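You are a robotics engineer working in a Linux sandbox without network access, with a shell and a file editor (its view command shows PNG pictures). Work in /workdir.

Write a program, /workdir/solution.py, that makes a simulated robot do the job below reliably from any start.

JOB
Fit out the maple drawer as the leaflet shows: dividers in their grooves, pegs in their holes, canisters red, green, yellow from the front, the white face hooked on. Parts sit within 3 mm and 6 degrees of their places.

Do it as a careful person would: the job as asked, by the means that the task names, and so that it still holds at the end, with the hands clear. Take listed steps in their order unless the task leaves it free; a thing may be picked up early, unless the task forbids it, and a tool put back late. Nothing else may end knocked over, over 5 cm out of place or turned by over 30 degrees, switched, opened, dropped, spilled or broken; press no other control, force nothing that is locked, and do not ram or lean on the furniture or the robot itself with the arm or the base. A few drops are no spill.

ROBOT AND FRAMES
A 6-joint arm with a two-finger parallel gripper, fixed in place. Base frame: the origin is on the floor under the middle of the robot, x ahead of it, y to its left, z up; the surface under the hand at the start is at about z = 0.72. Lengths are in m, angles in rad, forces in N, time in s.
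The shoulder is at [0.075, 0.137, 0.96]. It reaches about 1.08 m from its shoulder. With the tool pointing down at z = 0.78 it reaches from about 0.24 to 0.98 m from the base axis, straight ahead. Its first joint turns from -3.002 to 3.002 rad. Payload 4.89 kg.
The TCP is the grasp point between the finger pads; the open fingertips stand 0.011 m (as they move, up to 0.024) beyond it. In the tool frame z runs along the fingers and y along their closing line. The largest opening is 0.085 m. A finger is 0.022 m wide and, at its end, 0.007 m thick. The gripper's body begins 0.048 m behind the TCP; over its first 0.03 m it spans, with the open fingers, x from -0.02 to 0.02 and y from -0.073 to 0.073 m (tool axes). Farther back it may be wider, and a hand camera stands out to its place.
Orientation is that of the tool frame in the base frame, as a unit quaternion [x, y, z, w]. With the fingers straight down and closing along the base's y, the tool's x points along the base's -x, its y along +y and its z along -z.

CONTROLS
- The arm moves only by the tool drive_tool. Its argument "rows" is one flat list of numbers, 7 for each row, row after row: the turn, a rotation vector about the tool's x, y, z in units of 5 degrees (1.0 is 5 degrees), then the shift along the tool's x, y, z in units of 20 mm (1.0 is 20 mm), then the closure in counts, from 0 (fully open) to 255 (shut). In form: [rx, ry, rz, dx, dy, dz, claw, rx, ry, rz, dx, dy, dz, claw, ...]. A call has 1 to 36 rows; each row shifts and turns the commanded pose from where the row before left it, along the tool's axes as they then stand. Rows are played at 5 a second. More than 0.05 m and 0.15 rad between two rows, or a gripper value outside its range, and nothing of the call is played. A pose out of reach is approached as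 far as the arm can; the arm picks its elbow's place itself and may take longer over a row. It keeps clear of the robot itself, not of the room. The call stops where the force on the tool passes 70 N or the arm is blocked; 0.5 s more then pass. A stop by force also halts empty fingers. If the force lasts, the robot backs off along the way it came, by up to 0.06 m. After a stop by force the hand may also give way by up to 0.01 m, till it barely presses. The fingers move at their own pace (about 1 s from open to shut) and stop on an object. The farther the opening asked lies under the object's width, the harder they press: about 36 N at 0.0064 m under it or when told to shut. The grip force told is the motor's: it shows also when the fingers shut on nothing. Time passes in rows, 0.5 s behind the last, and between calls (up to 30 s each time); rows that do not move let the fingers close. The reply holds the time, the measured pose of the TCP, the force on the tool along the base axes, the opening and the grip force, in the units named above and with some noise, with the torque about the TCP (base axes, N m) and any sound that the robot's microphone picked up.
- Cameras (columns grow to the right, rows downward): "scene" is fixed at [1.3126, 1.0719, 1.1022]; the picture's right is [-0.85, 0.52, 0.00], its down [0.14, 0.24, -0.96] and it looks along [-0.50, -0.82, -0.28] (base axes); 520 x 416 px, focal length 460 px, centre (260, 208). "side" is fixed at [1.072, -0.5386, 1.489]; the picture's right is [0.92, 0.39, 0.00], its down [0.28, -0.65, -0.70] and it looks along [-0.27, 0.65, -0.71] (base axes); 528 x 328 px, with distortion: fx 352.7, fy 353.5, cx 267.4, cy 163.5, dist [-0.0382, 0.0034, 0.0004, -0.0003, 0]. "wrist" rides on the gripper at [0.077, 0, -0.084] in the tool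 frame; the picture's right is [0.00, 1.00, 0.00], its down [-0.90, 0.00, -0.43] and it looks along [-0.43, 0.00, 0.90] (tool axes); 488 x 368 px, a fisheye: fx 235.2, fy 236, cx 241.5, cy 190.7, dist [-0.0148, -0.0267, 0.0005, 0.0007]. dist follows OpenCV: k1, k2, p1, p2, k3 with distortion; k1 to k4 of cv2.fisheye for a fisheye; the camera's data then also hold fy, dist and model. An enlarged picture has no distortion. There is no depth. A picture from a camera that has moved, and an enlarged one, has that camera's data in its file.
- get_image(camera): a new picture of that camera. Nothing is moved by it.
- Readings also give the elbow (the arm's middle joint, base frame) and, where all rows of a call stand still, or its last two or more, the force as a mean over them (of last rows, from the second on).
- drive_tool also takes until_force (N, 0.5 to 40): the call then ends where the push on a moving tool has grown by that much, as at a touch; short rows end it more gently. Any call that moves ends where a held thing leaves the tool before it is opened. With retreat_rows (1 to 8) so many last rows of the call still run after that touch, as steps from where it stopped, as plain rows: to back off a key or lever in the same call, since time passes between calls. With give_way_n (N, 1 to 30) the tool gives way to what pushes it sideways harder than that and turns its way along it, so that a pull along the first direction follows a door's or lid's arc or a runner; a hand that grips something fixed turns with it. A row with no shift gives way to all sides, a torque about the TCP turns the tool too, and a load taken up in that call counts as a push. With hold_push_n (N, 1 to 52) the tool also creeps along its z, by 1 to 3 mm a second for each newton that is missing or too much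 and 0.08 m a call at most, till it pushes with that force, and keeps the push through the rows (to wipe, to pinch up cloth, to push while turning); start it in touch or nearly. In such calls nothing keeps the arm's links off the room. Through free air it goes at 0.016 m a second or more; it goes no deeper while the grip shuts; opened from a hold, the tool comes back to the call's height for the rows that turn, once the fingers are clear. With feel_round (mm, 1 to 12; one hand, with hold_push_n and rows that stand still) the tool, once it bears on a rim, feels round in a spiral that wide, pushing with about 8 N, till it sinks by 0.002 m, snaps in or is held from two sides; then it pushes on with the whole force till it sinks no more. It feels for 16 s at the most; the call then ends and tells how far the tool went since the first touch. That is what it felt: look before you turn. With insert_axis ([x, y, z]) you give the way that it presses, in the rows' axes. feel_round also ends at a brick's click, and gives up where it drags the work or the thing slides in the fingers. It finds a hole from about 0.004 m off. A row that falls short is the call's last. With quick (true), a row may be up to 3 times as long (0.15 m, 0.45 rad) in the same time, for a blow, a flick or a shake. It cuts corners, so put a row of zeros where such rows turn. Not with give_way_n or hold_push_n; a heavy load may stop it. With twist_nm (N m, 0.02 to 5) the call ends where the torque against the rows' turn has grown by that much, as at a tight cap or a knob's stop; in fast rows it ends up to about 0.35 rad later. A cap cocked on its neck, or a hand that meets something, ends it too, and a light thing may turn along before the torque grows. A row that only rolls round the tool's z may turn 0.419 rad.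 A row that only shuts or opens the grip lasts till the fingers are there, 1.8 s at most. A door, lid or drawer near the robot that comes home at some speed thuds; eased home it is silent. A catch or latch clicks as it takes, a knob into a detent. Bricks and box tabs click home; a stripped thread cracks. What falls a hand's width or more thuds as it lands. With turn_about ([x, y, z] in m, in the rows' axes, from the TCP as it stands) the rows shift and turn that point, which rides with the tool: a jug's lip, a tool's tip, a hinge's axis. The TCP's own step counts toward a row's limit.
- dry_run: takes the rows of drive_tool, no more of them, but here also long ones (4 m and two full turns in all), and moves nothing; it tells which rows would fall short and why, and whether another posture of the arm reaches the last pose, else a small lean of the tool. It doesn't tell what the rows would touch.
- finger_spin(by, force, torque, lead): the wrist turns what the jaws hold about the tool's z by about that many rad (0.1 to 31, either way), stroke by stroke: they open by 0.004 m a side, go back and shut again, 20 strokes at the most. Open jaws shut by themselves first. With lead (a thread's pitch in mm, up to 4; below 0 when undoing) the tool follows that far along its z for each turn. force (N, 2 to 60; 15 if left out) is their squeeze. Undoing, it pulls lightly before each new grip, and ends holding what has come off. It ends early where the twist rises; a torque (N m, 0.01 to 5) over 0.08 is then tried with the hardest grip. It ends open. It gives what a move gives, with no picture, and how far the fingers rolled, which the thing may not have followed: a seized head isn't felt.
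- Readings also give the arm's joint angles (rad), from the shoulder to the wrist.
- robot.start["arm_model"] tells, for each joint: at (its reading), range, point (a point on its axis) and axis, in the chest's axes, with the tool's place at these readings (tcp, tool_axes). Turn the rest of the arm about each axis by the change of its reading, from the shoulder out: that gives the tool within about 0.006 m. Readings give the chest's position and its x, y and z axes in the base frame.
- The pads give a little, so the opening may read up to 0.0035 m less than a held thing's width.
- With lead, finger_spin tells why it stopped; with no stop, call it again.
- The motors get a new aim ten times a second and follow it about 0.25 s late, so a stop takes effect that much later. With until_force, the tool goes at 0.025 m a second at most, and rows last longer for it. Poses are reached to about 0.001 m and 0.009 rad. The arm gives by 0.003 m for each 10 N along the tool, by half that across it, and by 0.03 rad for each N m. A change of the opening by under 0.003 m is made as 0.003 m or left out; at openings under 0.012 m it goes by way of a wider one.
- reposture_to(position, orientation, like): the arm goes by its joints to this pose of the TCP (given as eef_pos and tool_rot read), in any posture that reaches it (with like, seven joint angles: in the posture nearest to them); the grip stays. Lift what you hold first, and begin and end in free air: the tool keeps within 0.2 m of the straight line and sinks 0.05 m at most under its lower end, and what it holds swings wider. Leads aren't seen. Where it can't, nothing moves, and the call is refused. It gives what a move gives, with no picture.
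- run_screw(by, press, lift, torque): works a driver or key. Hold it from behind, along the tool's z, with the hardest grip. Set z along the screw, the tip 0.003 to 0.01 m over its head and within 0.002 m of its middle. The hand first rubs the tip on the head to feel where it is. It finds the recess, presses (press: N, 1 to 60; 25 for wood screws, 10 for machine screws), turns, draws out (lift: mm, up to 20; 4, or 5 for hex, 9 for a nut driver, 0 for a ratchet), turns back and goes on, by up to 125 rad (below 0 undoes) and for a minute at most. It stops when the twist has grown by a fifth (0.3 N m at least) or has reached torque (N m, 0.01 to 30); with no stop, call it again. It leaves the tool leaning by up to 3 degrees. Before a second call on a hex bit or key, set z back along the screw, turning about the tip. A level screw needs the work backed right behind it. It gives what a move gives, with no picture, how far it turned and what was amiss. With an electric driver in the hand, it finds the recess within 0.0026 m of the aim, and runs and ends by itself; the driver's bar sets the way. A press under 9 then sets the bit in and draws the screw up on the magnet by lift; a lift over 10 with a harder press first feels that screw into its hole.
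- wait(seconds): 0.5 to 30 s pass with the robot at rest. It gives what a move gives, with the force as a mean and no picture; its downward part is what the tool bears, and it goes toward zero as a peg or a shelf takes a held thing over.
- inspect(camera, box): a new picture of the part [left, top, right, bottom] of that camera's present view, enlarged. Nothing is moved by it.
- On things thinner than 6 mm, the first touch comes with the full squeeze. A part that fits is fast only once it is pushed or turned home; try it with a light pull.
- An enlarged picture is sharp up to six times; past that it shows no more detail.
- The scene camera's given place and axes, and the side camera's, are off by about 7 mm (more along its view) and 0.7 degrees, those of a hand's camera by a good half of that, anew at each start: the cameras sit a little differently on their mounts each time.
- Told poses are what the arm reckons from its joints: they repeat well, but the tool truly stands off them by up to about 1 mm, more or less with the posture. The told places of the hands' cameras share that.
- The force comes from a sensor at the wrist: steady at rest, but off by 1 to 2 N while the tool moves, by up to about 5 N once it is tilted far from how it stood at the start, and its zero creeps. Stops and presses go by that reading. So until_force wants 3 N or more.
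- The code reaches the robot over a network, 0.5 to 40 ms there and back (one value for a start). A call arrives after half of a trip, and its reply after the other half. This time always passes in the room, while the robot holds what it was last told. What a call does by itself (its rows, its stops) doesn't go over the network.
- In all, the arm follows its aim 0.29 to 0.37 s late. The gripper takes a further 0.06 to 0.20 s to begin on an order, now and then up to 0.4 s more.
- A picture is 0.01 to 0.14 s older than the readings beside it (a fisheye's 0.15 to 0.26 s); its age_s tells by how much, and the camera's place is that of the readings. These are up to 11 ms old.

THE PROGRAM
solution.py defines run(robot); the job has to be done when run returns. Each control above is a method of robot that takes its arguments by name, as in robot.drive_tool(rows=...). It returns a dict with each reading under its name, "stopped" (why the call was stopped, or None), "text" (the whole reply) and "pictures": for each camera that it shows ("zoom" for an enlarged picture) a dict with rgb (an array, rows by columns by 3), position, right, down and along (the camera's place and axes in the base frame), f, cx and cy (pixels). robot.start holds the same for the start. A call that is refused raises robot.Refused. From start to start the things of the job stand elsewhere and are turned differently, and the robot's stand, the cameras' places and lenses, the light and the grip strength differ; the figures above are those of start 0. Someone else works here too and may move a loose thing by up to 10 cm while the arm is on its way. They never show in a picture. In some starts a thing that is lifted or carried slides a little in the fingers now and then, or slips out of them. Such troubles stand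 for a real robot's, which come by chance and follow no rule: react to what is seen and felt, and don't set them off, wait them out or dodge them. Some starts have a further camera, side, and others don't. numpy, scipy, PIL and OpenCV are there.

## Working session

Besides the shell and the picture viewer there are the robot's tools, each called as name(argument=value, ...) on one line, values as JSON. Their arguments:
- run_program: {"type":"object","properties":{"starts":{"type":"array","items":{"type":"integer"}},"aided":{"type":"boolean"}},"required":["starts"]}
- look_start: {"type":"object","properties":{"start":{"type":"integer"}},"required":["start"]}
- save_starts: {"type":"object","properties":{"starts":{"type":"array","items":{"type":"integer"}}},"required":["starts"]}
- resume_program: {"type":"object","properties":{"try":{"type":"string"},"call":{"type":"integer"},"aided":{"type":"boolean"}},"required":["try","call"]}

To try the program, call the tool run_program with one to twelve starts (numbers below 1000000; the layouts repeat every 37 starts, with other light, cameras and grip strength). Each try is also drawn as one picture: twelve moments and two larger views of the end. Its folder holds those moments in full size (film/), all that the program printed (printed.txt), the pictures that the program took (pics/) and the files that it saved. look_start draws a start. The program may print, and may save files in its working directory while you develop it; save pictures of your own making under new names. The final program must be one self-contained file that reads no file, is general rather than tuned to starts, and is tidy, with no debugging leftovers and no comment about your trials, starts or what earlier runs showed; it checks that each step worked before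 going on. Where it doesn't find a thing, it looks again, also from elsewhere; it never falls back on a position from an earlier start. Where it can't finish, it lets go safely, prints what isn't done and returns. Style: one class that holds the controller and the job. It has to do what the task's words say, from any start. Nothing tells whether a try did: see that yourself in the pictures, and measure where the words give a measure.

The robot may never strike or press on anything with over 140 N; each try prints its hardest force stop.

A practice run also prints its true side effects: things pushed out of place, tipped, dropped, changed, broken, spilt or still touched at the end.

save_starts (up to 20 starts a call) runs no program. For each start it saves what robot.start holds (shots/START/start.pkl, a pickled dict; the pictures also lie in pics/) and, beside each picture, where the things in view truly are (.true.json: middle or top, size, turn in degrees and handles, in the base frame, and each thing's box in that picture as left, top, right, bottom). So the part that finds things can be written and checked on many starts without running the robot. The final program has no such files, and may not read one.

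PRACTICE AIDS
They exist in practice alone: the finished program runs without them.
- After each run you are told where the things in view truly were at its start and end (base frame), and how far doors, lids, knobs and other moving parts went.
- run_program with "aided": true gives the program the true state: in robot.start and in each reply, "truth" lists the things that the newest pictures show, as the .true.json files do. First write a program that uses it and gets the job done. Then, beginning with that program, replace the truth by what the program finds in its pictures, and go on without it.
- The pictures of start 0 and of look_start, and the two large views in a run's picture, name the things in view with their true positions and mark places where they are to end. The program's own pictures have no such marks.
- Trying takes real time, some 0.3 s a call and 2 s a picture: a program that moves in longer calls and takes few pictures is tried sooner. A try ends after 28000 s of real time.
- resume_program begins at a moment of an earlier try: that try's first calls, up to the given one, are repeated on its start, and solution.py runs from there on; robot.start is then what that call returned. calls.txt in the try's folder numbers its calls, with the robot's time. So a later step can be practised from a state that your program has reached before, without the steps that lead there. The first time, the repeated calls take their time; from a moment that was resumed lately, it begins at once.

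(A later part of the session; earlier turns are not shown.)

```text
  #23 t34.0 14r hold_push_n=13 [865.1 -76.5 838.2] F [-1.7, 0.03, 9.31] T [0.12, -0.01, 0.03] w8.0 
  #24 t35.2 3r [864.8 -76.6 851.3] F [-0.58, -0.3, -0.49] T [0.04, -0.08, 0.0] w8.0 
  grasp (0.70 0.00 40.74|0.00 -0.34 0.00) drawer (863.79 79.65 719.95|0.01 -0.01 -0.00) True held (864.02 -76.52 810.56|0.00 0.11 0.11)
  #25 t36.6 4r [864.5 -12.  843.3] F [-0.3, -0.15, -0.73] T [0.1, -0.04, 0.0] w8.0 
> sight long notched divider t37
    fit walnut [26] q0.65 (863.39 -12.21 802.82|-0.03 0.16 0.14) d (-0.48 -0.08 -0.00|0.00 -0.00 -0.00)
    fit walnut [26] q0.74 (863.38 -12.22 802.82|-0.02 0.16 0.14) d (-0.01 -0.01 -0.00|0.00 -0.00 0.00)
    fit maple [27] q0.97 (863.94 80.12 719.95|0.05 -0.01 -0.00) d (0.15 0.48 -0.00|0.03 -0.00 0.00)
  grasp (1.18 0.09 40.75|-0.00 -0.34 -0.00) drawer (863.94 80.12 719.95|0.05 -0.01 -0.00) None held (863.38 -12.22 802.82|-0.02 0.16 0.14)
  TRUTH long notched divider [0.864, -0.012, 0.826] 90.0 0 [0.803, 0.849]
  #28 t38.0 3r [865.4 -12.5 844. ] F [0.14, -0.07, -0.42] T [0.02, 0.04, 0.0] w8.0 
  #29 t39.6 5r [865.7 -12.5 835.1] F [-0.35, -0.26, -0.07] T [0.0, -0.03, 0.01] w8.0 
  #30 t43.6 17r until_force=14 [865.9 -12.2 768. ] F [-2.16, 0.04, 7.36] T [0.04, 0.09, 0.01] w8.0 
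> let_go long notched divider t44
  #31 t45.1 1r [865.8 -12.2 768. ] F [-0.29, -0.18, 0.63] T [0.02, -0.03, 0.02] w17.2 
  #32 t46.7 5r [865.7 -12.2 844. ] F [-0.3, -0.32, -0.27] T [0.02, 0.01, -0.01] w17.2 
> is_seated long notched divider t47
> shows_in_place long notched divider t47
    fit walnut [33] q0.68 (864.72 -11.95 728.00|0.12 -0.01 -0.00) d (0.70 0.58 0.04|0.07 -0.00 -0.00)
  = True q0.68 (0.70 0.58 0.04|0.07 -0.00 -0.00)
STATE 33
> fit_part first plain divider t47
> take first plain divider t47
first plain divider: there is no room to grip the first plain divider
> take first plain divider t47
first plain divider: there is no room to grip the first plain divider
> take first plain divider t47
first plain divider: there is no room to grip the first plain divider
> take first plain divider t47
first plain divider: there is no room to grip the first plain divider
  #34 t48.0 3r [866.  -12.1 943.7] F [-0.3, -0.1, -0.5] T [0.03, -0.04, 0.0] w17.2 
Not done: first plain divider, second plain divider, back short divider, front short divider, peg 1, peg 2, peg 3, peg 4, peg 5, peg 6, red canister, green canister, yellow canister, white face






























END t48 real 95 done x--------------

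start 12: the program ran to its end; ended at 276 s after 184 calls; force stops 0; side effects: none; picture: runs/019_start12/film.png
truly, at the start (base frame, m): long notched divider middle [0.805, -0.179, 0.748], turned 84.0 degrees; long plain divider middle [0.81, -0.139, 0.748], turned 84.0 degrees; long plain divider middle [0.801, -0.219, 0.748], turned 84.0 degrees; short notched divider middle [0.792, -0.298, 0.748], turned 84.0 degrees; short notched divider middle [0.796, -0.259, 0.748], turned 84.0 degrees; walnut cup peg middle [0.655, -0.316, 0.759], turned 99.0 degrees; walnut cup peg middle [0.608, -0.323, 0.759], turned 99.0 degrees; walnut cup peg middle [0.647, -0.261, 0.759], turned 99.0 degrees; walnut cup peg middle [0.599, -0.269, 0.759], turned 99.0 degrees; walnut cup peg middle [0.638, -0.207, 0.759], turned 99.0 degrees; walnut cup peg middle [0.591, -0.215, 0.759], turned 99.0 degrees; red canister middle [0.754, 0.471, 0.754], turned -86.0 degrees; green canister middle [0.583, 0.471, 0.754], turned 69.0 degrees; yellow canister middle [0.853, 0.491, 0.754], turned 146.0 degrees; white drawer face middle [0.765, 0.361, 0.771], turned 174.0 degrees
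truly, at the end (base frame, m): long notched divider middle [0.765, -0.012, 0.75], turned 90.0 degrees; long plain divider middle [0.766, 0.054, 0.75], turned 90.0 degrees; long plain divider middle [0.766, 0.117, 0.75], turned 90.0 degrees; short notched divider middle [0.798, -0.012, 0.75], turned -180.0 degrees; short notched divider middle [0.731, -0.012, 0.75], turned -180.0 degrees; walnut cup peg middle [0.655, -0.316, 0.759], turned 99.0 degrees; walnut cup peg middle [0.608, -0.323, 0.759], turned 100.0 degrees; walnut cup peg middle [0.647, -0.261, 0.759], turned 99.0 degrees; walnut cup peg middle [0.827, 0.204, 0.763], turned 100.0 degrees; walnut cup peg middle [0.638, -0.207, 0.759], turned 99.0 degrees; walnut cup peg middle [0.827, 0.149, 0.763], turned 101.0 degrees; red canister middle [0.754, 0.471, 0.754], turned -86.0 degrees; green canister middle [0.583, 0.471, 0.754], turned 69.0 degrees; yellow canister middle [0.853, 0.491, 0.754], turned 146.0 degrees; white drawer face middle [0.765, 0.361, 0.771], turned 174.0 degrees; peg block middle [0.623, -0.265, 0.728], turned 99.0 degrees
, in locate
    raise ValueError("lost")
ValueError: lost
TRUTH [{'name': 'long notched divider', 'centre': [0.765, -0.012, 0.75], 'size': [0.008, 0.207, 0.045], 'yaw': 90.0, 'tilt': 0, 'foot_top_z': [0.728, 0.773]}, {'name': 'long plain divider', 'centre': [0.766, 0.054, 0.75], 'size': [0.008, 0.207, 0.045], 'yaw': 90.0, 'tilt': 0, 'foot_top_z': [0.728, 0.773]}, {'name': 'long plain divider', 'centre': [0.766, 0.117, 0.75], 'size': [0.008, 0.207, 0.045], 'yaw': 90.0, 'tilt': 0, 'foot_top_z': [0.728, 0.773]}, {'name': 'short notched divider', 'centre': [0.798, -0.012, 0.75], 'size': [0.008, 0.122, 0.045], 'yaw': -180.0, 'tilt': 0, 'foot_top_z': [0.728, 0.773]}, {'name':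 'short notched divider', 'centre': [0.731, -0.012, 0.75], 'size': [0.008, 0.122, 0.045], 'yaw': -180.0, 'tilt': 0, 'foot_top_z': [0.728, 0.773]}, {'name': 'walnut cup peg', 'centre': [0.655, -0.316, 0.759], 'size': [0.016, 0.016, 0.066], 'yaw': 99.0, 'tilt': 0, 'foot_top_z': [0.725, 0.792]}, {'name': 'walnut cup peg', 'centre': [0.608, -0.323, 0.759], 'size': [0.016, 0.016, 0.066], 'yaw': 100.0, 'tilt': 0, 'foot_top_z': [0.725, 0.792]}, {'name': 'walnut cup peg', 'centre': [0.647, -0.261, 0.759], 'size': [0.016, 0.016, 0.066], 'yaw': 99.0, 'tilt': 0, 'foot_top_z': [0.725, 0.792]}, {'name': 'walnut cup peg', 'centre': [0.827, 0.204, 0.763], 'size': [0.016, 0.016, 0.066], 'yaw': 100.0, 'tilt': 0, 'foot_top_z': [0.729, 0.796]}, {'name': 'walnut cup peg', 'centre': [0.638, -0.207, 0.759], 'size': [0.016, 0.016, 0.066], 'yaw': 99.0, 'tilt': 0, 'foot_top_z': [0.725, 0.792]}, {'name': 'walnut cup peg', 'centre': [0.827, 0.149, 0.763], 'size': [0.016, 0.016, 0.066], 'yaw': 101.0, 'tilt': 0, 'foot_top_z': [0.729, 0.796]}, {'name': 'red canister', 'centre': [0.754, 0.471, 0.754], 'size': [0.052, 0.064, 0.068], 'yaw': -86.0, 'tilt': 0, 'foot_top_z': [0.72, 0.788]}, {'name': 'green canister', 'centre': [0.583, 0.471, 0.754], 'size': [0.052, 0.064, 0.068], 'yaw': 69.0, 'tilt': 0, 'foot_top_z': [0.72, 0.788]}, {'name': 'yellow canister', 'centre': [0.853, 0.491, 0.754], 'size': [0.052, 0.064, 0.068], 'yaw': 146.0, 'tilt': 0, 'foot_top_z': [0.72, 0.788]}, {'name': 'white drawer face', 'centre': [0.765, 0.361, 0.771], 'size': [0.34, 0.06, 0.09], 'yaw': 174.0, 'tilt': 0, 'foot_top_z': [0.726, 0.816]}, {'name': 'peg block', 'centre': [0.623, -0.265, 0.728], 'size': [0.156, 0.08, 0.016], 'yaw': 99.0, 'tilt': 0, 'foot_top_z': [0.72, 0.736]}]






























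END t276 real 573 done xxxxxxx--------

start 13: the program ran to its end; ended at 339 s after 243 calls; force stops 0; side effects: td tin0 is still touched; picture: runs/019_start13/film.png
truly, at the start (base frame, m): long notched divider middle [0.89, -0.02, 0.748], turned 94.0 degrees; long plain divider middle [0.887, 0.02, 0.748], turned 94.0 degrees; long plain divider middle [0.892, -0.06, 0.748], turned 94.0 degrees; short notched divider middle [0.898, -0.139, 0.748], turned 94.0 degrees; short notched divider middle [0.895, -0.1, 0.748], turned 94.0 degrees; walnut cup peg middle [0.737, -0.152, 0.759], turned 97.0 degrees; walnut cup peg middle [0.689, -0.158, 0.759], turned 97.0 degrees; walnut cup peg middle [0.73, -0.097, 0.759], turned 97.0 degrees; walnut cup peg middle [0.682, -0.103, 0.759], turned 97.0 degrees; walnut cup peg middle [0.723, -0.043, 0.759], turned 97.0 degrees; walnut cup peg middle [0.676, -0.048, 0.759], turned 97.0 degrees; red canister middle [0.818, 0.591, 0.754], turned 46.0 degrees; green canister middle [0.667, 0.603, 0.754], turned 64.0 degrees; yellow canister middle [0.912, 0.581, 0.754], turned 82.0 degrees; white drawer face middle [0.783, 0.492, 0.771], turned 179.0 degrees; leaflet middle [0.509, 0.204, 0.853], turned 98.0 degrees
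truly, at the end (base frame, m): long notched divider middle [0.815, 0.137, 0.75], turned 90.0 degrees; long plain divider middle [0.815, 0.203, 0.75], turned 90.0 degrees; long plain divider middle [0.815, 0.267, 0.75], turned 90.0 degrees; short notched divider middle [0.849, 0.137, 0.75], turned 179.0 degrees; short notched divider middle [0.781, 0.137, 0.75], turned 180.0 degrees; walnut cup peg middle [0.754, 0.353, 0.763], turned 97.0 degrees; walnut cup peg middle [0.815, 0.299, 0.763], turned 99.0 degrees; walnut cup peg middle [0.753, 0.299, 0.763], turned 97.0 degrees; walnut cup peg middle [0.877, 0.353, 0.763], turned 97.0 degrees; walnut cup peg middle [0.815, 0.353, 0.763], turned 97.0 degrees; walnut cup peg middle [0.877, 0.299, 0.763], turned 100.0 degrees; red canister middle [0.818, 0.591, 0.873], turned 54.0 degrees; green canister middle [0.667, 0.603, 0.754], turned 64.0 degrees; yellow canister middle [0.912, 0.581, 0.754], turned 82.0 degrees; white drawer face middle [0.783, 0.492, 0.771], turned 179.0 degrees; drawer front rest middle [0.783, 0.488, 0.733], turned 89.0 degrees
.23 725.68|-1.26 0.01 -0.00) d (-0.01 -0.01 -0.03|-0.00 0.01 -0.00)
    fit white [235] q0.87 (802.51 485.84 725.76|-1.29 0.00 -0.00) d (1.02 0.67 0.01|0.33 0.00 -0.00)
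    fit white [235] q0.93 (782.92 486.23 725.73|-1.26 0.01 -0.00) d (0.41 -0.05 -0.03|0.03 0.01 -0.00)
    fit white [235] q0.93 (847.69 484.96 725.76|-1.41 0.00 0.00) d (1.19 1.05 0.02|0.62 0.00 0.00)
    fit white [235] q0.91 (856.91 484.73 725.78|-1.45 0.00 0.00) d (0.89 -0.01 0.02|-0.03 0.00 -0.00)
    scan red 236 [0.91, 0.48, 0.48] (817.72 588.95 719.74|-44.22 0.00 0.00)
    fit red [236] q0.75 (819.33 589.60 719.79|-44.28 0.01 0.00) d (0.70 1.58 0.05|-0.05 0.01 0.00)
    fit red [236] q0.36 (810.41 589.90 719.74|-134.08 -0.00 -0.00) d (-0.78 1.25 -0.00|0.14 -0.00 -0.00)
    fit red [236] q0.36 (810.41 589.90 719.74|45.92 0.00 0.00) d (0.78 -1.25 -0.00|0.14 0.00 0.00)
> bring_nearer red canister t324
> take red canister t324
  #237 t329.1 8r [815.5 582.7 823.6] F [-0.08, 0.38, 0.14] T [-0.01, -0.11, -0.03] w85.3 
> check_place red canister t329
    scan red 238 [0.9] (818.08 587.10 719.79|-44.28 0.00 0.00)
    fit red [238] q0.62 (819.31 589.89 719.78|-45.20 0.02 0.01) d (-1.06 2.86 -0.02|-0.92 0.02 0.01)
    fit red [238] q0.63 (819.32 589.79 719.86|-45.15 0.01 0.01) d (-0.14 0.13 0.06|-0.88 0.01 0.01)
  = 1.313369721353974 q0.63 (-0.14 0.13 0.06|-0.88 0.01 0.01)
  #239 t330.3 2r [816.3 586.2 808.5] F [-0.6, -0.2, 0.5] T [0.02, -0.09, -0.01] w85.3 
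  #240 t332.4 7r until_force=5 [818.6 590.1 778.5] F [-0.5, 0.0, 0.1] T [0.02, -0.07, -0.02] w85.3 
  #241 t334.6 1r [818.8 589.9 779.7] F [-0.76, -0.17, 2.18] T [-0.02, -0.14, -0.02] w65.3 
  #242 t336.1 4r [818.9 589.8 798.4] F [-0.62, -0.02, -1.02] T [0.02, -0.09, -0.04] w65.3 
  grasp (-0.83 -0.13 58.64|90.00 -15.00 0.00)
> set_down red canister t336
red canister: there is no bare place for the red canister
> put_in red canister t336
> set_down red canister t336
red canister: there is no bare place for the red canister
> put_in red canister t336
> set_down red canister t336
red canister: there is no bare place for the red canister
> put_in red canister t336
> set_down red canister t336
red canister: there is no bare place for the red canister
> set_down red canister t336
there is no bare place for the red canister
  #243 t338.9 3r [818.7 590.  898.3] F [-0.6, 0.1, -0.9] T [-0.01, -0.08, -0.03] w65.3 
Not done: red canister, green canister, yellow canister, white face






























END t339 real 660 done xxxxxxxxxxx----
```

```bash
cd /workdir && ls && wc -l src/* && cat src/a_geometry.py
```

```text
build.py
dev.py
devlib.py
dr_all.py
drawers.pkl
efit.py
f2.py
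f3.py
f4.py
fit_drawer.py
fit_rest.py
lay.py
lg.sh
lib0.py
mont.py
ov.py
pics
plan1.py
plan2.py
plan_test.py
reach.py
runs
shots
solution.py
src
src_v1
start0
t1.py
t2.py
t3.py
t4.py
t5.py
t6.py
tab.py
tab2.py
view
  506 src/a_geometry.py
  889 src/b_class.py
   67 src/z_dev.py
 1462 total
"""Fits out the maple drawer: dividers, pegs, canisters and the white face.

Lengths are in mm and angles in degrees, except where the robot is spoken to.
A pose is a 4 x 4 matrix. A thing's own frame lies in the middle of its foot,
with x along its length and z up.
"""
from itertools import islice, product
from types import SimpleNamespace

import cv2
import numpy as np
from scipy.optimize import least_squares
from scipy.spatial.transform import Rotation

inv = np.linalg.inv

TABLE = 720.0
DOWN = np.diag([-1.0, 1.0, -1.0, 1.0])

# The drawer. Its x points to the front and its y to the peg board.
RIM, FLOOR, BOARD = 78.0, 8.0, 20.0
LONG_GROOVES = (-92.65, -26.55, 36.35)
SHORT_GROOVES = (-34.0, 34.0)
HOLES = tuple(product((-62.0, 0.0, 62.0), (123.0, 69.0)))
HOOKS = (-122.0, 122.0)
CANISTER_PLACES = {"red": 66.0, "green": 0.0, "yellow": -66.0}


def frame(x=0.0, y=0.0, z=0.0, yaw=0.0, pitch=0.0, roll=0.0):
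    pose = np.eye(4)
    pose[:3, :3] = Rotation.from_euler("ZYX", [yaw, pitch, roll], degrees=True).as_matrix()
    pose[:3, 3] = x, y, z
    return pose


def rigid(position, axes):
    pose = np.eye(4)
    pose[:3, :3] = Rotation.from_matrix(axes).as_matrix()
    pose[:3, 3] = position
    return pose


def twist(change):
    """The pose of a shift and a rotation vector in rad."""
    return rigid(change[:3], Rotation.from_rotvec(change[3:]).as_matrix())


def shifted(pose, x=0.0, y=0.0, z=0.0):
    """The pose moved along the base axes."""
    return frame(x, y, z) @ pose


def carried(pose, points):
    return np.asarray(points, float) @ pose[:3, :3].T + pose[:3, 3]


def heading(pose):
    return float(np.degrees(np.arctan2(pose[1, 0], pose[0, 0])))


def levelled(pose):
    return frame(*pose[:3, 3], yaw=heading(pose))


def apart(one, other):
    """Distance and angle between two poses."""
    turn = Rotation.from_matrix(one[:3, :3].T @ other[:3, :3]).magnitude()
    return float(np.linalg.norm(one[:3, 3] - other[:3, 3])), float(np.degrees(turn))


def between(start, end, count):
    """So many evenly spaced poses after the start, the last of them the end."""
    turn = Rotation.from_matrix(start[:3, :3].T @ end[:3, :3]).as_rotvec()
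    return [rigid((1 - share) * start[:3, 3] + share * end[:3, 3],
                  start[:3, :3] @ Rotation.from_rotvec(share * turn).as_matrix())
            for share in np.arange(1, count + 1) / count]


def ramp(value, low, high):
    return np.clip((value - low) / (high - low), 0.0, 1.0)


def chain(points, closed=False):
    points = [np.array(point, float) for point in points]
    return list(zip(points, points[1:] + points[:closed]))


def rectangle(x0, x1, y0, y1, z):
    return chain([(x0, y0, z), (x1, y0, z), (x1, y1, z), (x0, y1, z)], closed=True)


def ring(x, y, z, radius, count=12):
    return [(x + radius * np.cos(angle), y + radius * np.sin(angle), z)
            for angle in np.arange(count) * 2 * np.pi / count]


def lattice(*ranges):
    return list(product(*(np.linspace(*span) for span in ranges)))


def corners(box):
    return list(product(*zip(*box)))


def shape(colour, borders=(), creases=(), cloud=(), boxes=(), marks=None, patches=(), moat=()):
    """The model of a thing.

    borders: edges that have the thing's colour to their left, seen from above.
    creases: edges about whose sides nothing is known.
    cloud:   points whose convex hull gives the silhouette.
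    boxes:   solid parts, which hide what lies behind them.
    marks:   level edges by which it is searched for; the borders if left out.
    patches, moat: points that have its colour, and points that don't.
    """
    def array(items, *form):
        return np.array(list(items), float).reshape(-1, *form)

    return SimpleNamespace(
        colour=colour, borders=array(borders, 2, 3), creases=array(creases, 2, 3),
        cloud=array(cloud, 3), boxes=array(boxes, 2, 3),
        marks=array(borders if marks is None else marks, 2, 3),
        patches=array(patches, 3), moat=array(moat, 3))


def drawer_shape():
    half = 4.6

    def groove(at, wall, depth, along):
        ends = [(wall, at - along), (wall + depth, at - along), (wall + depth, at + along), (wall, at + along)]
        return [(x, y, RIM) for x, y in ends]

    back = [point for y in LONG_GROOVES[::-1] for point in groove(y, -100, -4, -half)]
    side = [(x, y, z) for at in SHORT_GROOVES for y, x, z in groove(at, -150, -4, half)]
    front = [point for y in LONG_GROOVES for point in groove(y, 100, 4, half)]
    outer = [(112, -133), (112, -162), (-112, -162), (-112, 162), (112, 162), (112, 133), (100, 133),
             (100, 150), (-100, 150)]
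    frame_top = [(x, y, RIM) for x, y in outer] + back + [(-100, -150, RIM)] + side
    frame_top += [(100, -150, RIM), (100, -133, RIM)]
    front_top = [(112, 111, RIM), (112, -111, RIM), (100, -111, RIM)] + front + [(100, 111, RIM)]
    holes = [edge for x, y in HOLES for edge in chain(ring(x, y, BOARD, 4.35)[::-1], closed=True)]
    creases = [((-100, 41.9, BOARD), (100, 41.9, BOARD))]
    for sign in (-half, half):
        creases += [((x, y + sign, RIM), (x, y + sign, FLOOR)) for x in (-100, 100) for y in LONG_GROOVES]
        creases += [((x + sign, -150, RIM), (x + sign, -150, FLOOR)) for x in SHORT_GROOVES]
    boxes = [((-112, -162, 0), (-104, 162, RIM)), ((104, -111, 0), (112, 111, RIM)),
             ((104, -162, 0), (112, 162, RIM - 6)), ((-112, -162, 0), (112, -154, RIM)),
             ((-112, 150, 0), (112, 162, RIM)), ((-112, 41.9, 0), (112, 162, BOARD))]
    cuts = [-150] + [y + sign for y in LONG_GROOVES for sign in (-half, half)] + [150]
    for low, high in zip(cuts[::2], cuts[1::2]):
        boxes += [((-112, low, 0), (-100, high, RIM)), ((100, max(low, -111), 0), (112, min(high, 111), RIM))]
    cuts = [-112] + [x + sign for x in SHORT_GROOVES for sign in (-half, half)] + [112]
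    boxes += [((low, -162, 0), (high, -150, RIM)) for low, high in zip(cuts[::2], cuts[1::2])]
    rim = rectangle(-112, 112, -162, 162, RIM) + rectangle(-100, 100, -150, 150, RIM)
    return shape("maple", borders=chain(frame_top[::-1], True) + chain(front_top[::-1], True) + holes,
                 creases=creases, boxes=boxes, marks=rim + holes,
                 patches=lattice((-106, 106, 2), (-156, 156, 9), (RIM, RIM, 1)))


def divider_shape(length, notches=()):
    box = ((-length / 2, -4, 0), (length / 2, 4, 45))
    cuts = [((x + side, -4, 45), (x + side, 4, 45)) for x in notches for side in (-4.6, 4.6)]
    ends = [((x, -4, 45), (x, 4, 45)) for x in (-length / 2, length / 2)]
    return shape("walnut", creases=cuts + ends, cloud=corners(box), boxes=[box],
                 marks=rectangle(-length / 2, length / 2, -4, 4, 45),
                 patches=lattice((4 - length / 2, length / 2 - 4, 12), (0, 0, 1), (45, 45, 1)),
                 moat=lattice((-length / 2 - 8, length / 2 + 8, 2), (-2, 2, 2), (45, 45, 1)))


def peg_shape():
    top = ring(0, 0, 66, 6.6, 16)
    return shape("walnut", creases=chain(top, closed=True), boxes=[((-4, -4, 11), (4, 4, 65))],
                 cloud=ring(0, 0, 11.2, 7.9, 32) + ring(0, 0, 63, 7.9, 32) + ring(0, 0, 66, 6.6, 32),
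                 marks=chain(ring(0, 0, 66, 7.0, 12), closed=True),
                 patches=ring(0, 0, 66, 4, 4) + [(0, 0, 30), (0, 0, 48)])


def canister_shape(colour):
    radius = 5.7
    ball = [point for lift in (-90, -60, -30, 0, 30, 60, 90)
            for point in ring(0, 0, radius * np.sin(np.radians(lift)), radius * np.cos(np.radians(lift)))]
    core = corners(((radius - 32, radius - 26, radius), (32 - radius, 26 - radius, 68 - radius)))
    return shape(colour, cloud=[np.add(a, b) for a in core for b in ball],
                 boxes=[((-30, -24, 2), (30, 24, 66))], marks=rectangle(-31, 31, -25, 25, 67),
                 patches=lattice((-27, 27, 3), (-21, 21, 3), (68, 68, 1)) + lattice((-24, 24, 2), (-18, 18, 2), (8, 8, 1)))


def face_shape():
    """The hooks are on its -y side."""
    board = ((-170, -9, 0), (170, 9, 90))
    hooks = [edge for x in HOOKS
             for edge in chain([(x - 10, -9, 72.5), (x - 10, -25.5, 72.5), (x + 10, -25.5, 72.5), (x + 10, -9, 72.5)])]
    top = rectangle(-170, 170, -9, 9, 90)
    return shape("white", creases=top + hooks, cloud=corners(board), marks=top + hooks,
                 boxes=[board] + [((x - 10, -25.5, 60), (x + 10, -9, 72.5)) for x in HOOKS],
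                 patches=lattice((-165, 165, 12), (-5, 5, 2), (90, 90, 1)),
                 moat=lattice((-178, 178, 2), (-5, 5, 3), (90, 90, 1)))


def leaflet_shape():
    """It leans back to its -x side and is wide along its y."""
    panel = [(-56.5, -210, 263), (96.5, -210, 2), (96.5, 210, 2), (-56.5, 210, 263)]
    return shape("white", borders=chain(panel, closed=True), marks=[panel[1:3], panel[::3]],
                 patches=[(x, y, z) for x, z in ((-52, 258), (92, 8)) for y in np.linspace(-203, 203, 8)],
                 moat=[(x, y, z) for x, z in ((-52, 258), (92, 8)) for y in (-220, 220)])


def joined(members, *extra_marks):
    """One model to search for, of several (shape, pose) that stand together."""
    return shape(members[0][0].colour,
                 marks=[edge for model, pose in members for edge in carried(pose, model.marks)] + list(extra_marks),
                 patches=[point for model, pose in members for point in carried(pose, model.patches)],
                 moat=[point for model, pose in members for point in carried(pose, model.moat)])


def hand_boxes(opening):
    """The gripper's solid parts in the tool frame."""
    tip, inner = fingertip(opening), opening / 2
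    boxes = [((-22, -75, -100), (22, 75, -44))]
    for near, far in (((-12, inner - 1.0, tip - 39), (12, inner + 17, tip + 1)),
                      ((-21, min(inner - 2.5, 20), -60), (21, 75, tip - 33))):
        boxes += [(near, far), ((near[0], -far[1], near[2]), (far[0], -near[1], far[2]))]
    return np.array(boxes, float)


def fingertip(opening):
    """How far the fingertips stand beyond the TCP."""
    return float(np.interp(opening, (16, 35, 52, 64, 85), (24, 23, 20.4, 17.6, 10.5)))


def hidden(eye, points, boxes):
    """Which of the points lie behind one of the boxes."""
    rays = (points - eye)[:, None]
    rays = np.where(abs(rays) < 1e-9, 1e-9, rays)
    one, other = (boxes[:, 0] + 0.2 - eye) / rays, (boxes[:, 1] - 0.2 - eye) / rays
    enter, leave = np.minimum(one, other).max(2), np.maximum(one, other).min(2)
    return ((enter < leave) & (enter < 1) & (leave > 0)).any(1)


def pixels(view, points):
    """Where points of the camera's frame show in its picture."""
    return points[..., :2] / np.maximum(points[..., 2:], 1.0) * view.focal + view.centre


def sample(image, places):
    places = places.astype(np.float32)
    return cv2.remap(image, places[..., 0], places[..., 1], cv2.INTER_LINEAR, borderMode=cv2.BORDER_REPLICATE)


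def likeness(colour, rgb):
    """A measure that is higher on a thing of that colour than on what is round it."""
    red, green, blue = np.moveaxis(rgb + 4.0, -1, 0)
    if colour in ("walnut", "red"):
        return (red - green) / (red + green)
    if colour == "green":
        return (green - red) / (red + green)
    if colour == "yellow":
        return (green - blue) / (green + blue)
    return np.log(blue if colour == "white" else red + green) / 2


def coloured(colour, rgb):
    """How well each pixel has that colour, from 0 to 1."""
    warm, yellow = likeness("red", rgb), likeness("yellow", rgb)
    if colour == "walnut":
        return ramp(warm, 0.10, 0.17) * ramp(warm, 0.5, 0.4)
    if colour == "red":
        return ramp(warm, 0.30, 0.45)
    if colour == "green":
        return ramp(warm, -0.12, -0.22)
    if colour == "yellow":
        return ramp(yellow, 0.20, 0.32) * ramp(warm, 0.26, 0.18)
    bright = rgb.sum(-1) / np.median(rgb.sum(-1))
    if colour == "maple":
        return ramp(yellow, 0.02, 0.06) * ramp(bright, 0.9, 1.2)
    return ramp(abs(warm) + abs(yellow), 0.18, 0.10) * ramp(bright, 1.1, 1.4)


def scan(view, model, around, reach, turns, count=3):
    """The likeliest poses of an upright thing within reach of a pose, best first.

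    The picture is redrawn from above at each height of the model; the model is
    then laid over it at every place and turn, first coarsely and then finely.
    """
    step, stride, bins = 1.25, 3, 8
    spacing = max(3.0, np.linalg.norm(np.diff(model.marks, axis=1), axis=2).sum() / 150)
    points, normals = [], []
    for start, end in model.marks:
        length = np.linalg.norm(end - start)
        number = max(round(length / spacing), 3 if length > 6 else 1)
        points += [start + (end - start) * (k + 0.5) / number for k in range(number)]
        normals += [np.arctan2(*(end - start)[1::-1]) + np.pi / 2] * number
    groups = [np.array(points), model.patches, model.moat]
    radius = max(np.hypot(*group[:, :2].T).max() for group in groups if len(group))
    span, rim = int(reach / step), int(radius / step) + 2 * stride + 2
    axis = np.arange(-span - rim, span + rim + 1) * step
    to_camera, centre = inv(view.camera), around[:3, 3]
    tone = coloured(model.colour, view.image).astype(np.float32)
    layers = {}
    for height in np.unique(np.concatenate(groups)[:, 2]):
        grid = np.stack(np.broadcast_arrays(axis[None], axis[:, None], height), -1) + centre
        places = pixels(view, carried(to_camera, grid))
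        seen = ((places > 2) & (places < np.array(view.image.shape[1::-1]) - 3)).all(-1)
        layers[height, "tone"] = [sample(tone, places) * seen] * 2
        if height in groups[0][:, 2]:
            flat = cv2.GaussianBlur(np.log(sample(view.image, places) + 12.0), (0, 0), 0.7)
            across, along = (cv2.Sobel(flat, cv2.CV_32F, *order) / 8 for order in ((1, 0), (0, 1)))
            total = (across ** 2 + along ** 2).sum(-1) + 1e-9
            for k in range(bins):
                energy = ((across * np.cos(k * np.pi / bins) + along * np.sin(k * np.pi / bins)) ** 2).sum(-1)
                edge = (np.tanh(np.sqrt(energy) / 0.08) * (energy / total) ** 4 * seen).astype(np.float32)
                layers[height, k] = [edge, cv2.dilate(edge, np.ones((stride, stride), np.uint8))]

    def scores(yaw, column, row, half, pace):
        turned, means = frame(yaw=yaw), []
        kinds = np.round((np.array(normals) + np.radians(yaw)) * bins / np.pi).astype(int) % bins
        for group, keys in zip(groups, (kinds, ["tone"] * len(groups[1]), ["tone"] * len(groups[2]))):
            total = 0.0
            for (x, y, _), height, key in zip(np.round(carried(turned, group) / step).astype(int), group[:, 2], keys):
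                x, y = x + column + span + rim, y + row + span + rim
                total = total + layers[height, key][pace > 1][y - half:y + half + 1:pace, x - half:x + half + 1:pace]
            means.append(total / max(len(group), 1))
        return means[0] * (0.15 + 0.85 * means[1]) * (1 - 0.4 * means[2])

    pitch = min(np.degrees(stride * step / radius), 8.0)
    yaws = heading(around) + np.linspace(-turns, turns, 2 * int(np.ceil(turns / pitch)) + 1)
    coarse = np.array([scores(yaw, 0, 0, span, stride) for yaw in yaws])
    found = []
    for _ in range(count):
        k, row, column = np.unravel_index(coarse.argmax(), coarse.shape)
        others = abs((yaws - yaws[k] + 180) % 360 - 180) < 30
        coarse[others, max(row - 3, 0):row + 4, max(column - 3, 0):column + 4] = 0
        row, column = row * stride - span, column * stride - span
        near = yaws[k] + np.linspace(-pitch, pitch, 7 if turns else 1) * bool(turns)
        fine = np.array([scores(yaw, column, row, stride + 1, 1) for yaw in near])
        k, down, right = np.unravel_index(fine.argmax(), fine.shape)
        offset = (np.array([column + right, row + down]) - stride - 1) * step
        found.append((float(fine.max()), frame(*(centre[:2] + offset), centre[2], near[k])))
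    return sorted(found, key=lambda item: -item[0])


def match(view, model, pose, reach, blockers):
    """Looks for a model's edges in a picture, within reach of where the pose puts them."""
    placed = inv(view.camera) @ pose
    outline = np.zeros((0, 2, 3))
    if len(model.cloud):
        flat = pixels(view, carried(placed, model.cloud)).astype(np.float32)
        hull = model.cloud[cv2.convexHull(flat, clockwise=True, returnPoints=False)[:, 0]]
        outline = np.stack([hull, np.roll(hull, -1, 0)], 1)
    edges = np.concatenate([outline, model.borders, model.creases])
    sided = np.arange(len(edges)) < len(outline) + len(model.borders)
    lengths = np.linalg.norm(np.diff(pixels(view, carried(placed, edges)), axis=1)[:, 0], axis=1)
    counts = np.clip(np.round(lengths / 5), 1, 120).astype(int)
    owner = np.repeat(np.arange(len(edges)), counts)
    shares = np.concatenate([(np.arange(count) + 0.5) / count for count in counts])
    run = edges[owner, 1] - edges[owner, 0]
    points = edges[owner, 0] + shares[:, None] * run
    seen = carried(placed, points)
    places = pixels(view, seen)
    tangents = pixels(view, carried(placed, points + 1e-3 * run)) - places
    tangents /= np.linalg.norm(tangents, axis=1, keepdims=True) + 1e-12
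    keep = (places > 4).all(1) & (places < np.array(view.image.shape[1::-1]) - 5).all(1) & (seen[:, 2] > 20)
    for boxes, where in [(model.boxes, pose), (hand_boxes(view.opening), view.tool), *blockers]:
        local = inv(where)
        keep[keep] = ~hidden(carried(local, view.camera[:3, 3]), carried(local @ pose, points[keep]), boxes)
    if not keep.any():
        return None
    owner, points, seen, places, tangents = (item[keep] for item in (owner, points, seen, places, tangents))
    normals = np.stack([-tangents[:, 1], tangents[:, 0]], 1)
    scale = view.focal / seen[:, 2]
    width = np.maximum(reach * scale, 1.75)
    steps = np.arange(-int(2 * width.max()) - 5, int(2 * width.max()) + 6) * 0.5
    profile = sum(sample(view.image, (places + side * tangents)[:, None] + steps[:, None] * normals[:, None])
                  for side in (-1.2, 0, 1.2)) / 3
    slope = np.linalg.norm(profile[:, 5:-3] - profile[:, 3:-5], axis=2) / (profile[:, 4:-4].mean(2) / 200 + 0.4)
    like = likeness(model.colour, profile)
    fitting = np.where(sided[owner, None], 0.1 + 0.9 * ramp(like[:, :-8] - like[:, 8:], 0.0, 0.03), 1.0)
    steps = steps[4:-4]
    peaks = (slope[:, 1:-1] >= slope[:, :-2]) & (slope[:, 1:-1] >= slope[:, 2:]) & (abs(steps[1:-1]) <= width[:, None])
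    strength = (slope * fitting)[:, 1:-1] * peaks
    best = (np.sqrt(strength) * np.exp(-0.3 * (steps[1:-1] / width[:, None]) ** 2)).argmax(1)
    each = np.arange(len(best))
    before, top, after = (slope[each, best + k] for k in range(3))
    offsets = steps[best + 1] + 0.25 * np.clip((before - after) / np.minimum(before - 2 * top + after, -1e-6), -1, 1)
    pull = scale[:, None] * np.c_[normals, -(normals * seen[:, :2]).sum(1) / seen[:, 2]]
    return SimpleNamespace(
        points=points, seen=seen, places=places, pull=pull, offsets=offsets, width=width, scale=scale,
        trust=ramp(strength[each, best], 3.0, 15.0), sided=sided[owner],
        share=np.minimum(lengths[owner] / 5, 1.0) / np.sqrt(np.maximum(np.bincount(owner)[owner], 4) / 4))


def fit(views, model, pose, spread, reaches=(4, 2, 1, 0.5, 0.5), blockers=(), pivot=None, lens_spread=None):
    """Refines a pose till the model's edges lie on those of the pictures.

    spread tells how far it may be off (mm and degrees), in the pivot's frame.
    With lens_spread, the error of the camera's mount is found with it.
    """
    pivot = pose if pivot is None else pivot
    spread = np.r_[spread, (0,) * 6 if lens_spread is None else lens_spread] * np.tile([1, 1, 1] + [np.pi / 180] * 3, 2)
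    stiffness = 1 / np.maximum(spread, 1e-7) ** 2
    change, start, quality, found = np.zeros(12), inv(pivot) @ pose, 0.0, []
    for reach in reaches:
        pose, rows, found = pivot @ twist(change[:6]) @ start, [], []
        for view in views:
            view = SimpleNamespace(**{**vars(view), "camera": view.camera @ twist(change[6:])})
            hits = match(view, model, pose, reach, blockers)
            if hits is not None:
                pull = hits.pull @ (inv(view.camera) @ pivot)[:3, :3]
                lever = carried(inv(pivot) @ pose, hits.points) - change[:3]
                rows.append(np.c_[pull, np.cross(lever, pull), -hits.pull, -np.cross(hits.seen, hits.pull)])
                found.append(hits)
        if not found:
            return SimpleNamespace(pose=pose, lens=np.eye(4), quality=0.0, hits=[])
        rows = np.concatenate(rows)
        offsets, width, scale, trust, share, sided = (
            np.concatenate([getattr(hits, name) for hits in found])
            for name in ("offsets", "width", "scale", "trust", "share", "sided"))
        noise, step = np.hypot(0.4, 0.05 * scale), np.zeros(12)
        for slack in (1.0, 0.6, 0.4, 0.3, 0.25, 0.25):
            miss = offsets - rows @ step
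            weights = trust * share / noise ** 2 / (1 + (miss / np.maximum(slack * width, noise)) ** 2) ** 2
            step = np.linalg.solve(rows.T @ (rows * weights[:, None]) + np.diag(stiffness),
                                   rows.T @ (weights * offsets) - stiffness * change)
        change += step
        close = abs(offsets - rows @ step) < np.maximum(1.0, 0.3 * scale)
        quality = float((close * trust)[sided].mean()) if sided.any() else 0.0
    return SimpleNamespace(pose=pivot @ twist(change[:6]) @ start, lens=twist(change[6:]), quality=quality, hits=found)


def slide(views, model, pose, axis, span, blockers=()):
    """Moves a long thing along one of its axes till its ends agree with the pictures too."""
    def support(offset):
        moved = pose @ frame(*(offset * np.eye(3)[axis]))
        found = [hits for view in views if (hits := match(view, model, moved, pace, blockers)) is not None]
        score = sum((hits.trust * hits.share * np.exp(-(hits.offsets / hits.width) ** 2)).sum() for hits in found)
        return score / (sum(hits.share.sum() for hits in found) + 1.0) - 0.01 * abs(offset) / span

    pace = span / 12
    return pose @ frame(*(max(np.linspace(-span, span, 25), key=support) * np.eye(3)[axis]))


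def beads(start, end, radius):
    """Spheres (x, y, z, radius) that fill a rod."""
    count = int(np.linalg.norm(np.subtract(end, start)) / (0.6 * radius)) + 2
    return np.c_[np.linspace(start, end, count), np.full(count, radius)]


def moved_beads(pose, spheres):
    return np.c_[carried(pose, spheres[:, :3]), spheres[:, 3]]


def hand_beads(opening):
    tip, side = fingertip(opening), opening / 2
    rods = [((0, 0, -65), (0, 0, -90), 24), ((0, 0, -120), (0, 0, -242), 42),
            ((80, 0, -101), (80, 0, -101), 21), ((-42, 0, -102), (-42, 0, -102), 24)]
    for sign in (-1, 1):
        rods += [((x, sign * (side + 6), tip - 6), (x, sign * (side + 6), tip - 40), 7) for x in (-5, 5)]
        rods += [((0, sign * (side + 12), tip - 52), (0, sign * 52, -80), 20)]
    return np.concatenate([beads(*rod) for rod in rods])


def box_beads(box):
    """Spheres that cover a box's faces."""
    low, high = np.array(box, float)
    points = np.array(lattice(*((a, b, int((b - a) / 12) + 2) for a, b in zip(low, high))))
    points = points[((points == low) | (points == high)).any(1)]
    return np.c_[points, np.zeros(len(points))]


def arm_beads(base, tool):
    """Spheres that fill the arm's links with the tool at a pose; None if it can't get there."""
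    upper, fore, offset, up = 425.0, 392.0, 133.5, np.array([0.0, 0.0, 1.0])
    wrist = tool[:3, 3] - 242 * tool[:3, 2] - base
    radius = np.hypot(*wrist[:2])
    if radius < offset + 40:
        return None
    swing = np.arctan2(wrist[1], wrist[0]) - np.arcsin(offset / radius)
    ahead, left = np.array([np.cos(swing), np.sin(swing), 0]), np.array([-np.sin(swing), np.cos(swing), 0])
    link = np.cross(tool[:3, 2], left)
    if np.linalg.norm(link) < 0.3:
        return None
    link /= np.linalg.norm(link)
    end = wrist - 100 * link - offset * left
    span = np.linalg.norm(end)
    if not 160 < span < upper + fore - 3 or link @ tool[:3, 0] > np.cos(np.radians(10)):
        return None
    rise = np.arctan2(end[2], end @ ahead) + np.arccos((upper ** 2 + span ** 2 - fore ** 2) / (2 * upper * span))
    elbow = upper * (np.cos(rise) * ahead + np.sin(rise) * up)
    rods = [(138 * left, elbow + 138 * left, 52), (elbow + 150 * left, elbow, 60), (elbow, end, 42),
            (end - 15 * left, end + offset * left, 45), (end + offset * left, wrist, 45)]
    return np.concatenate([beads(base + start, base + stop, size) for start, stop, size in rods])


def gap(spheres, obstacles):
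    """The least distance between spheres and (box, pose) pairs."""
    least = 1000.0
    for box, pose in obstacles:
        local = (spheres[:, :3] - pose[:3, 3]) @ pose[:3, :3]
        beyond = np.maximum(np.subtract(box[0], local), np.subtract(local, box[1]))
        distance = np.linalg.norm(np.maximum(beyond, 0), axis=1) + np.minimum(beyond.max(1), 0)
        least = min(least, (distance - spheres[:, 3]).min())
    return float(least)


def grip_at(x, z, tilt=0.0, yaw=0.0):
    """A tool pose in a thing's frame; a positive tilt leans the wrist to the camera's side."""
    return frame(yaw=yaw) @ frame(x, 0, z, pitch=-tilt) @ DOWN
```

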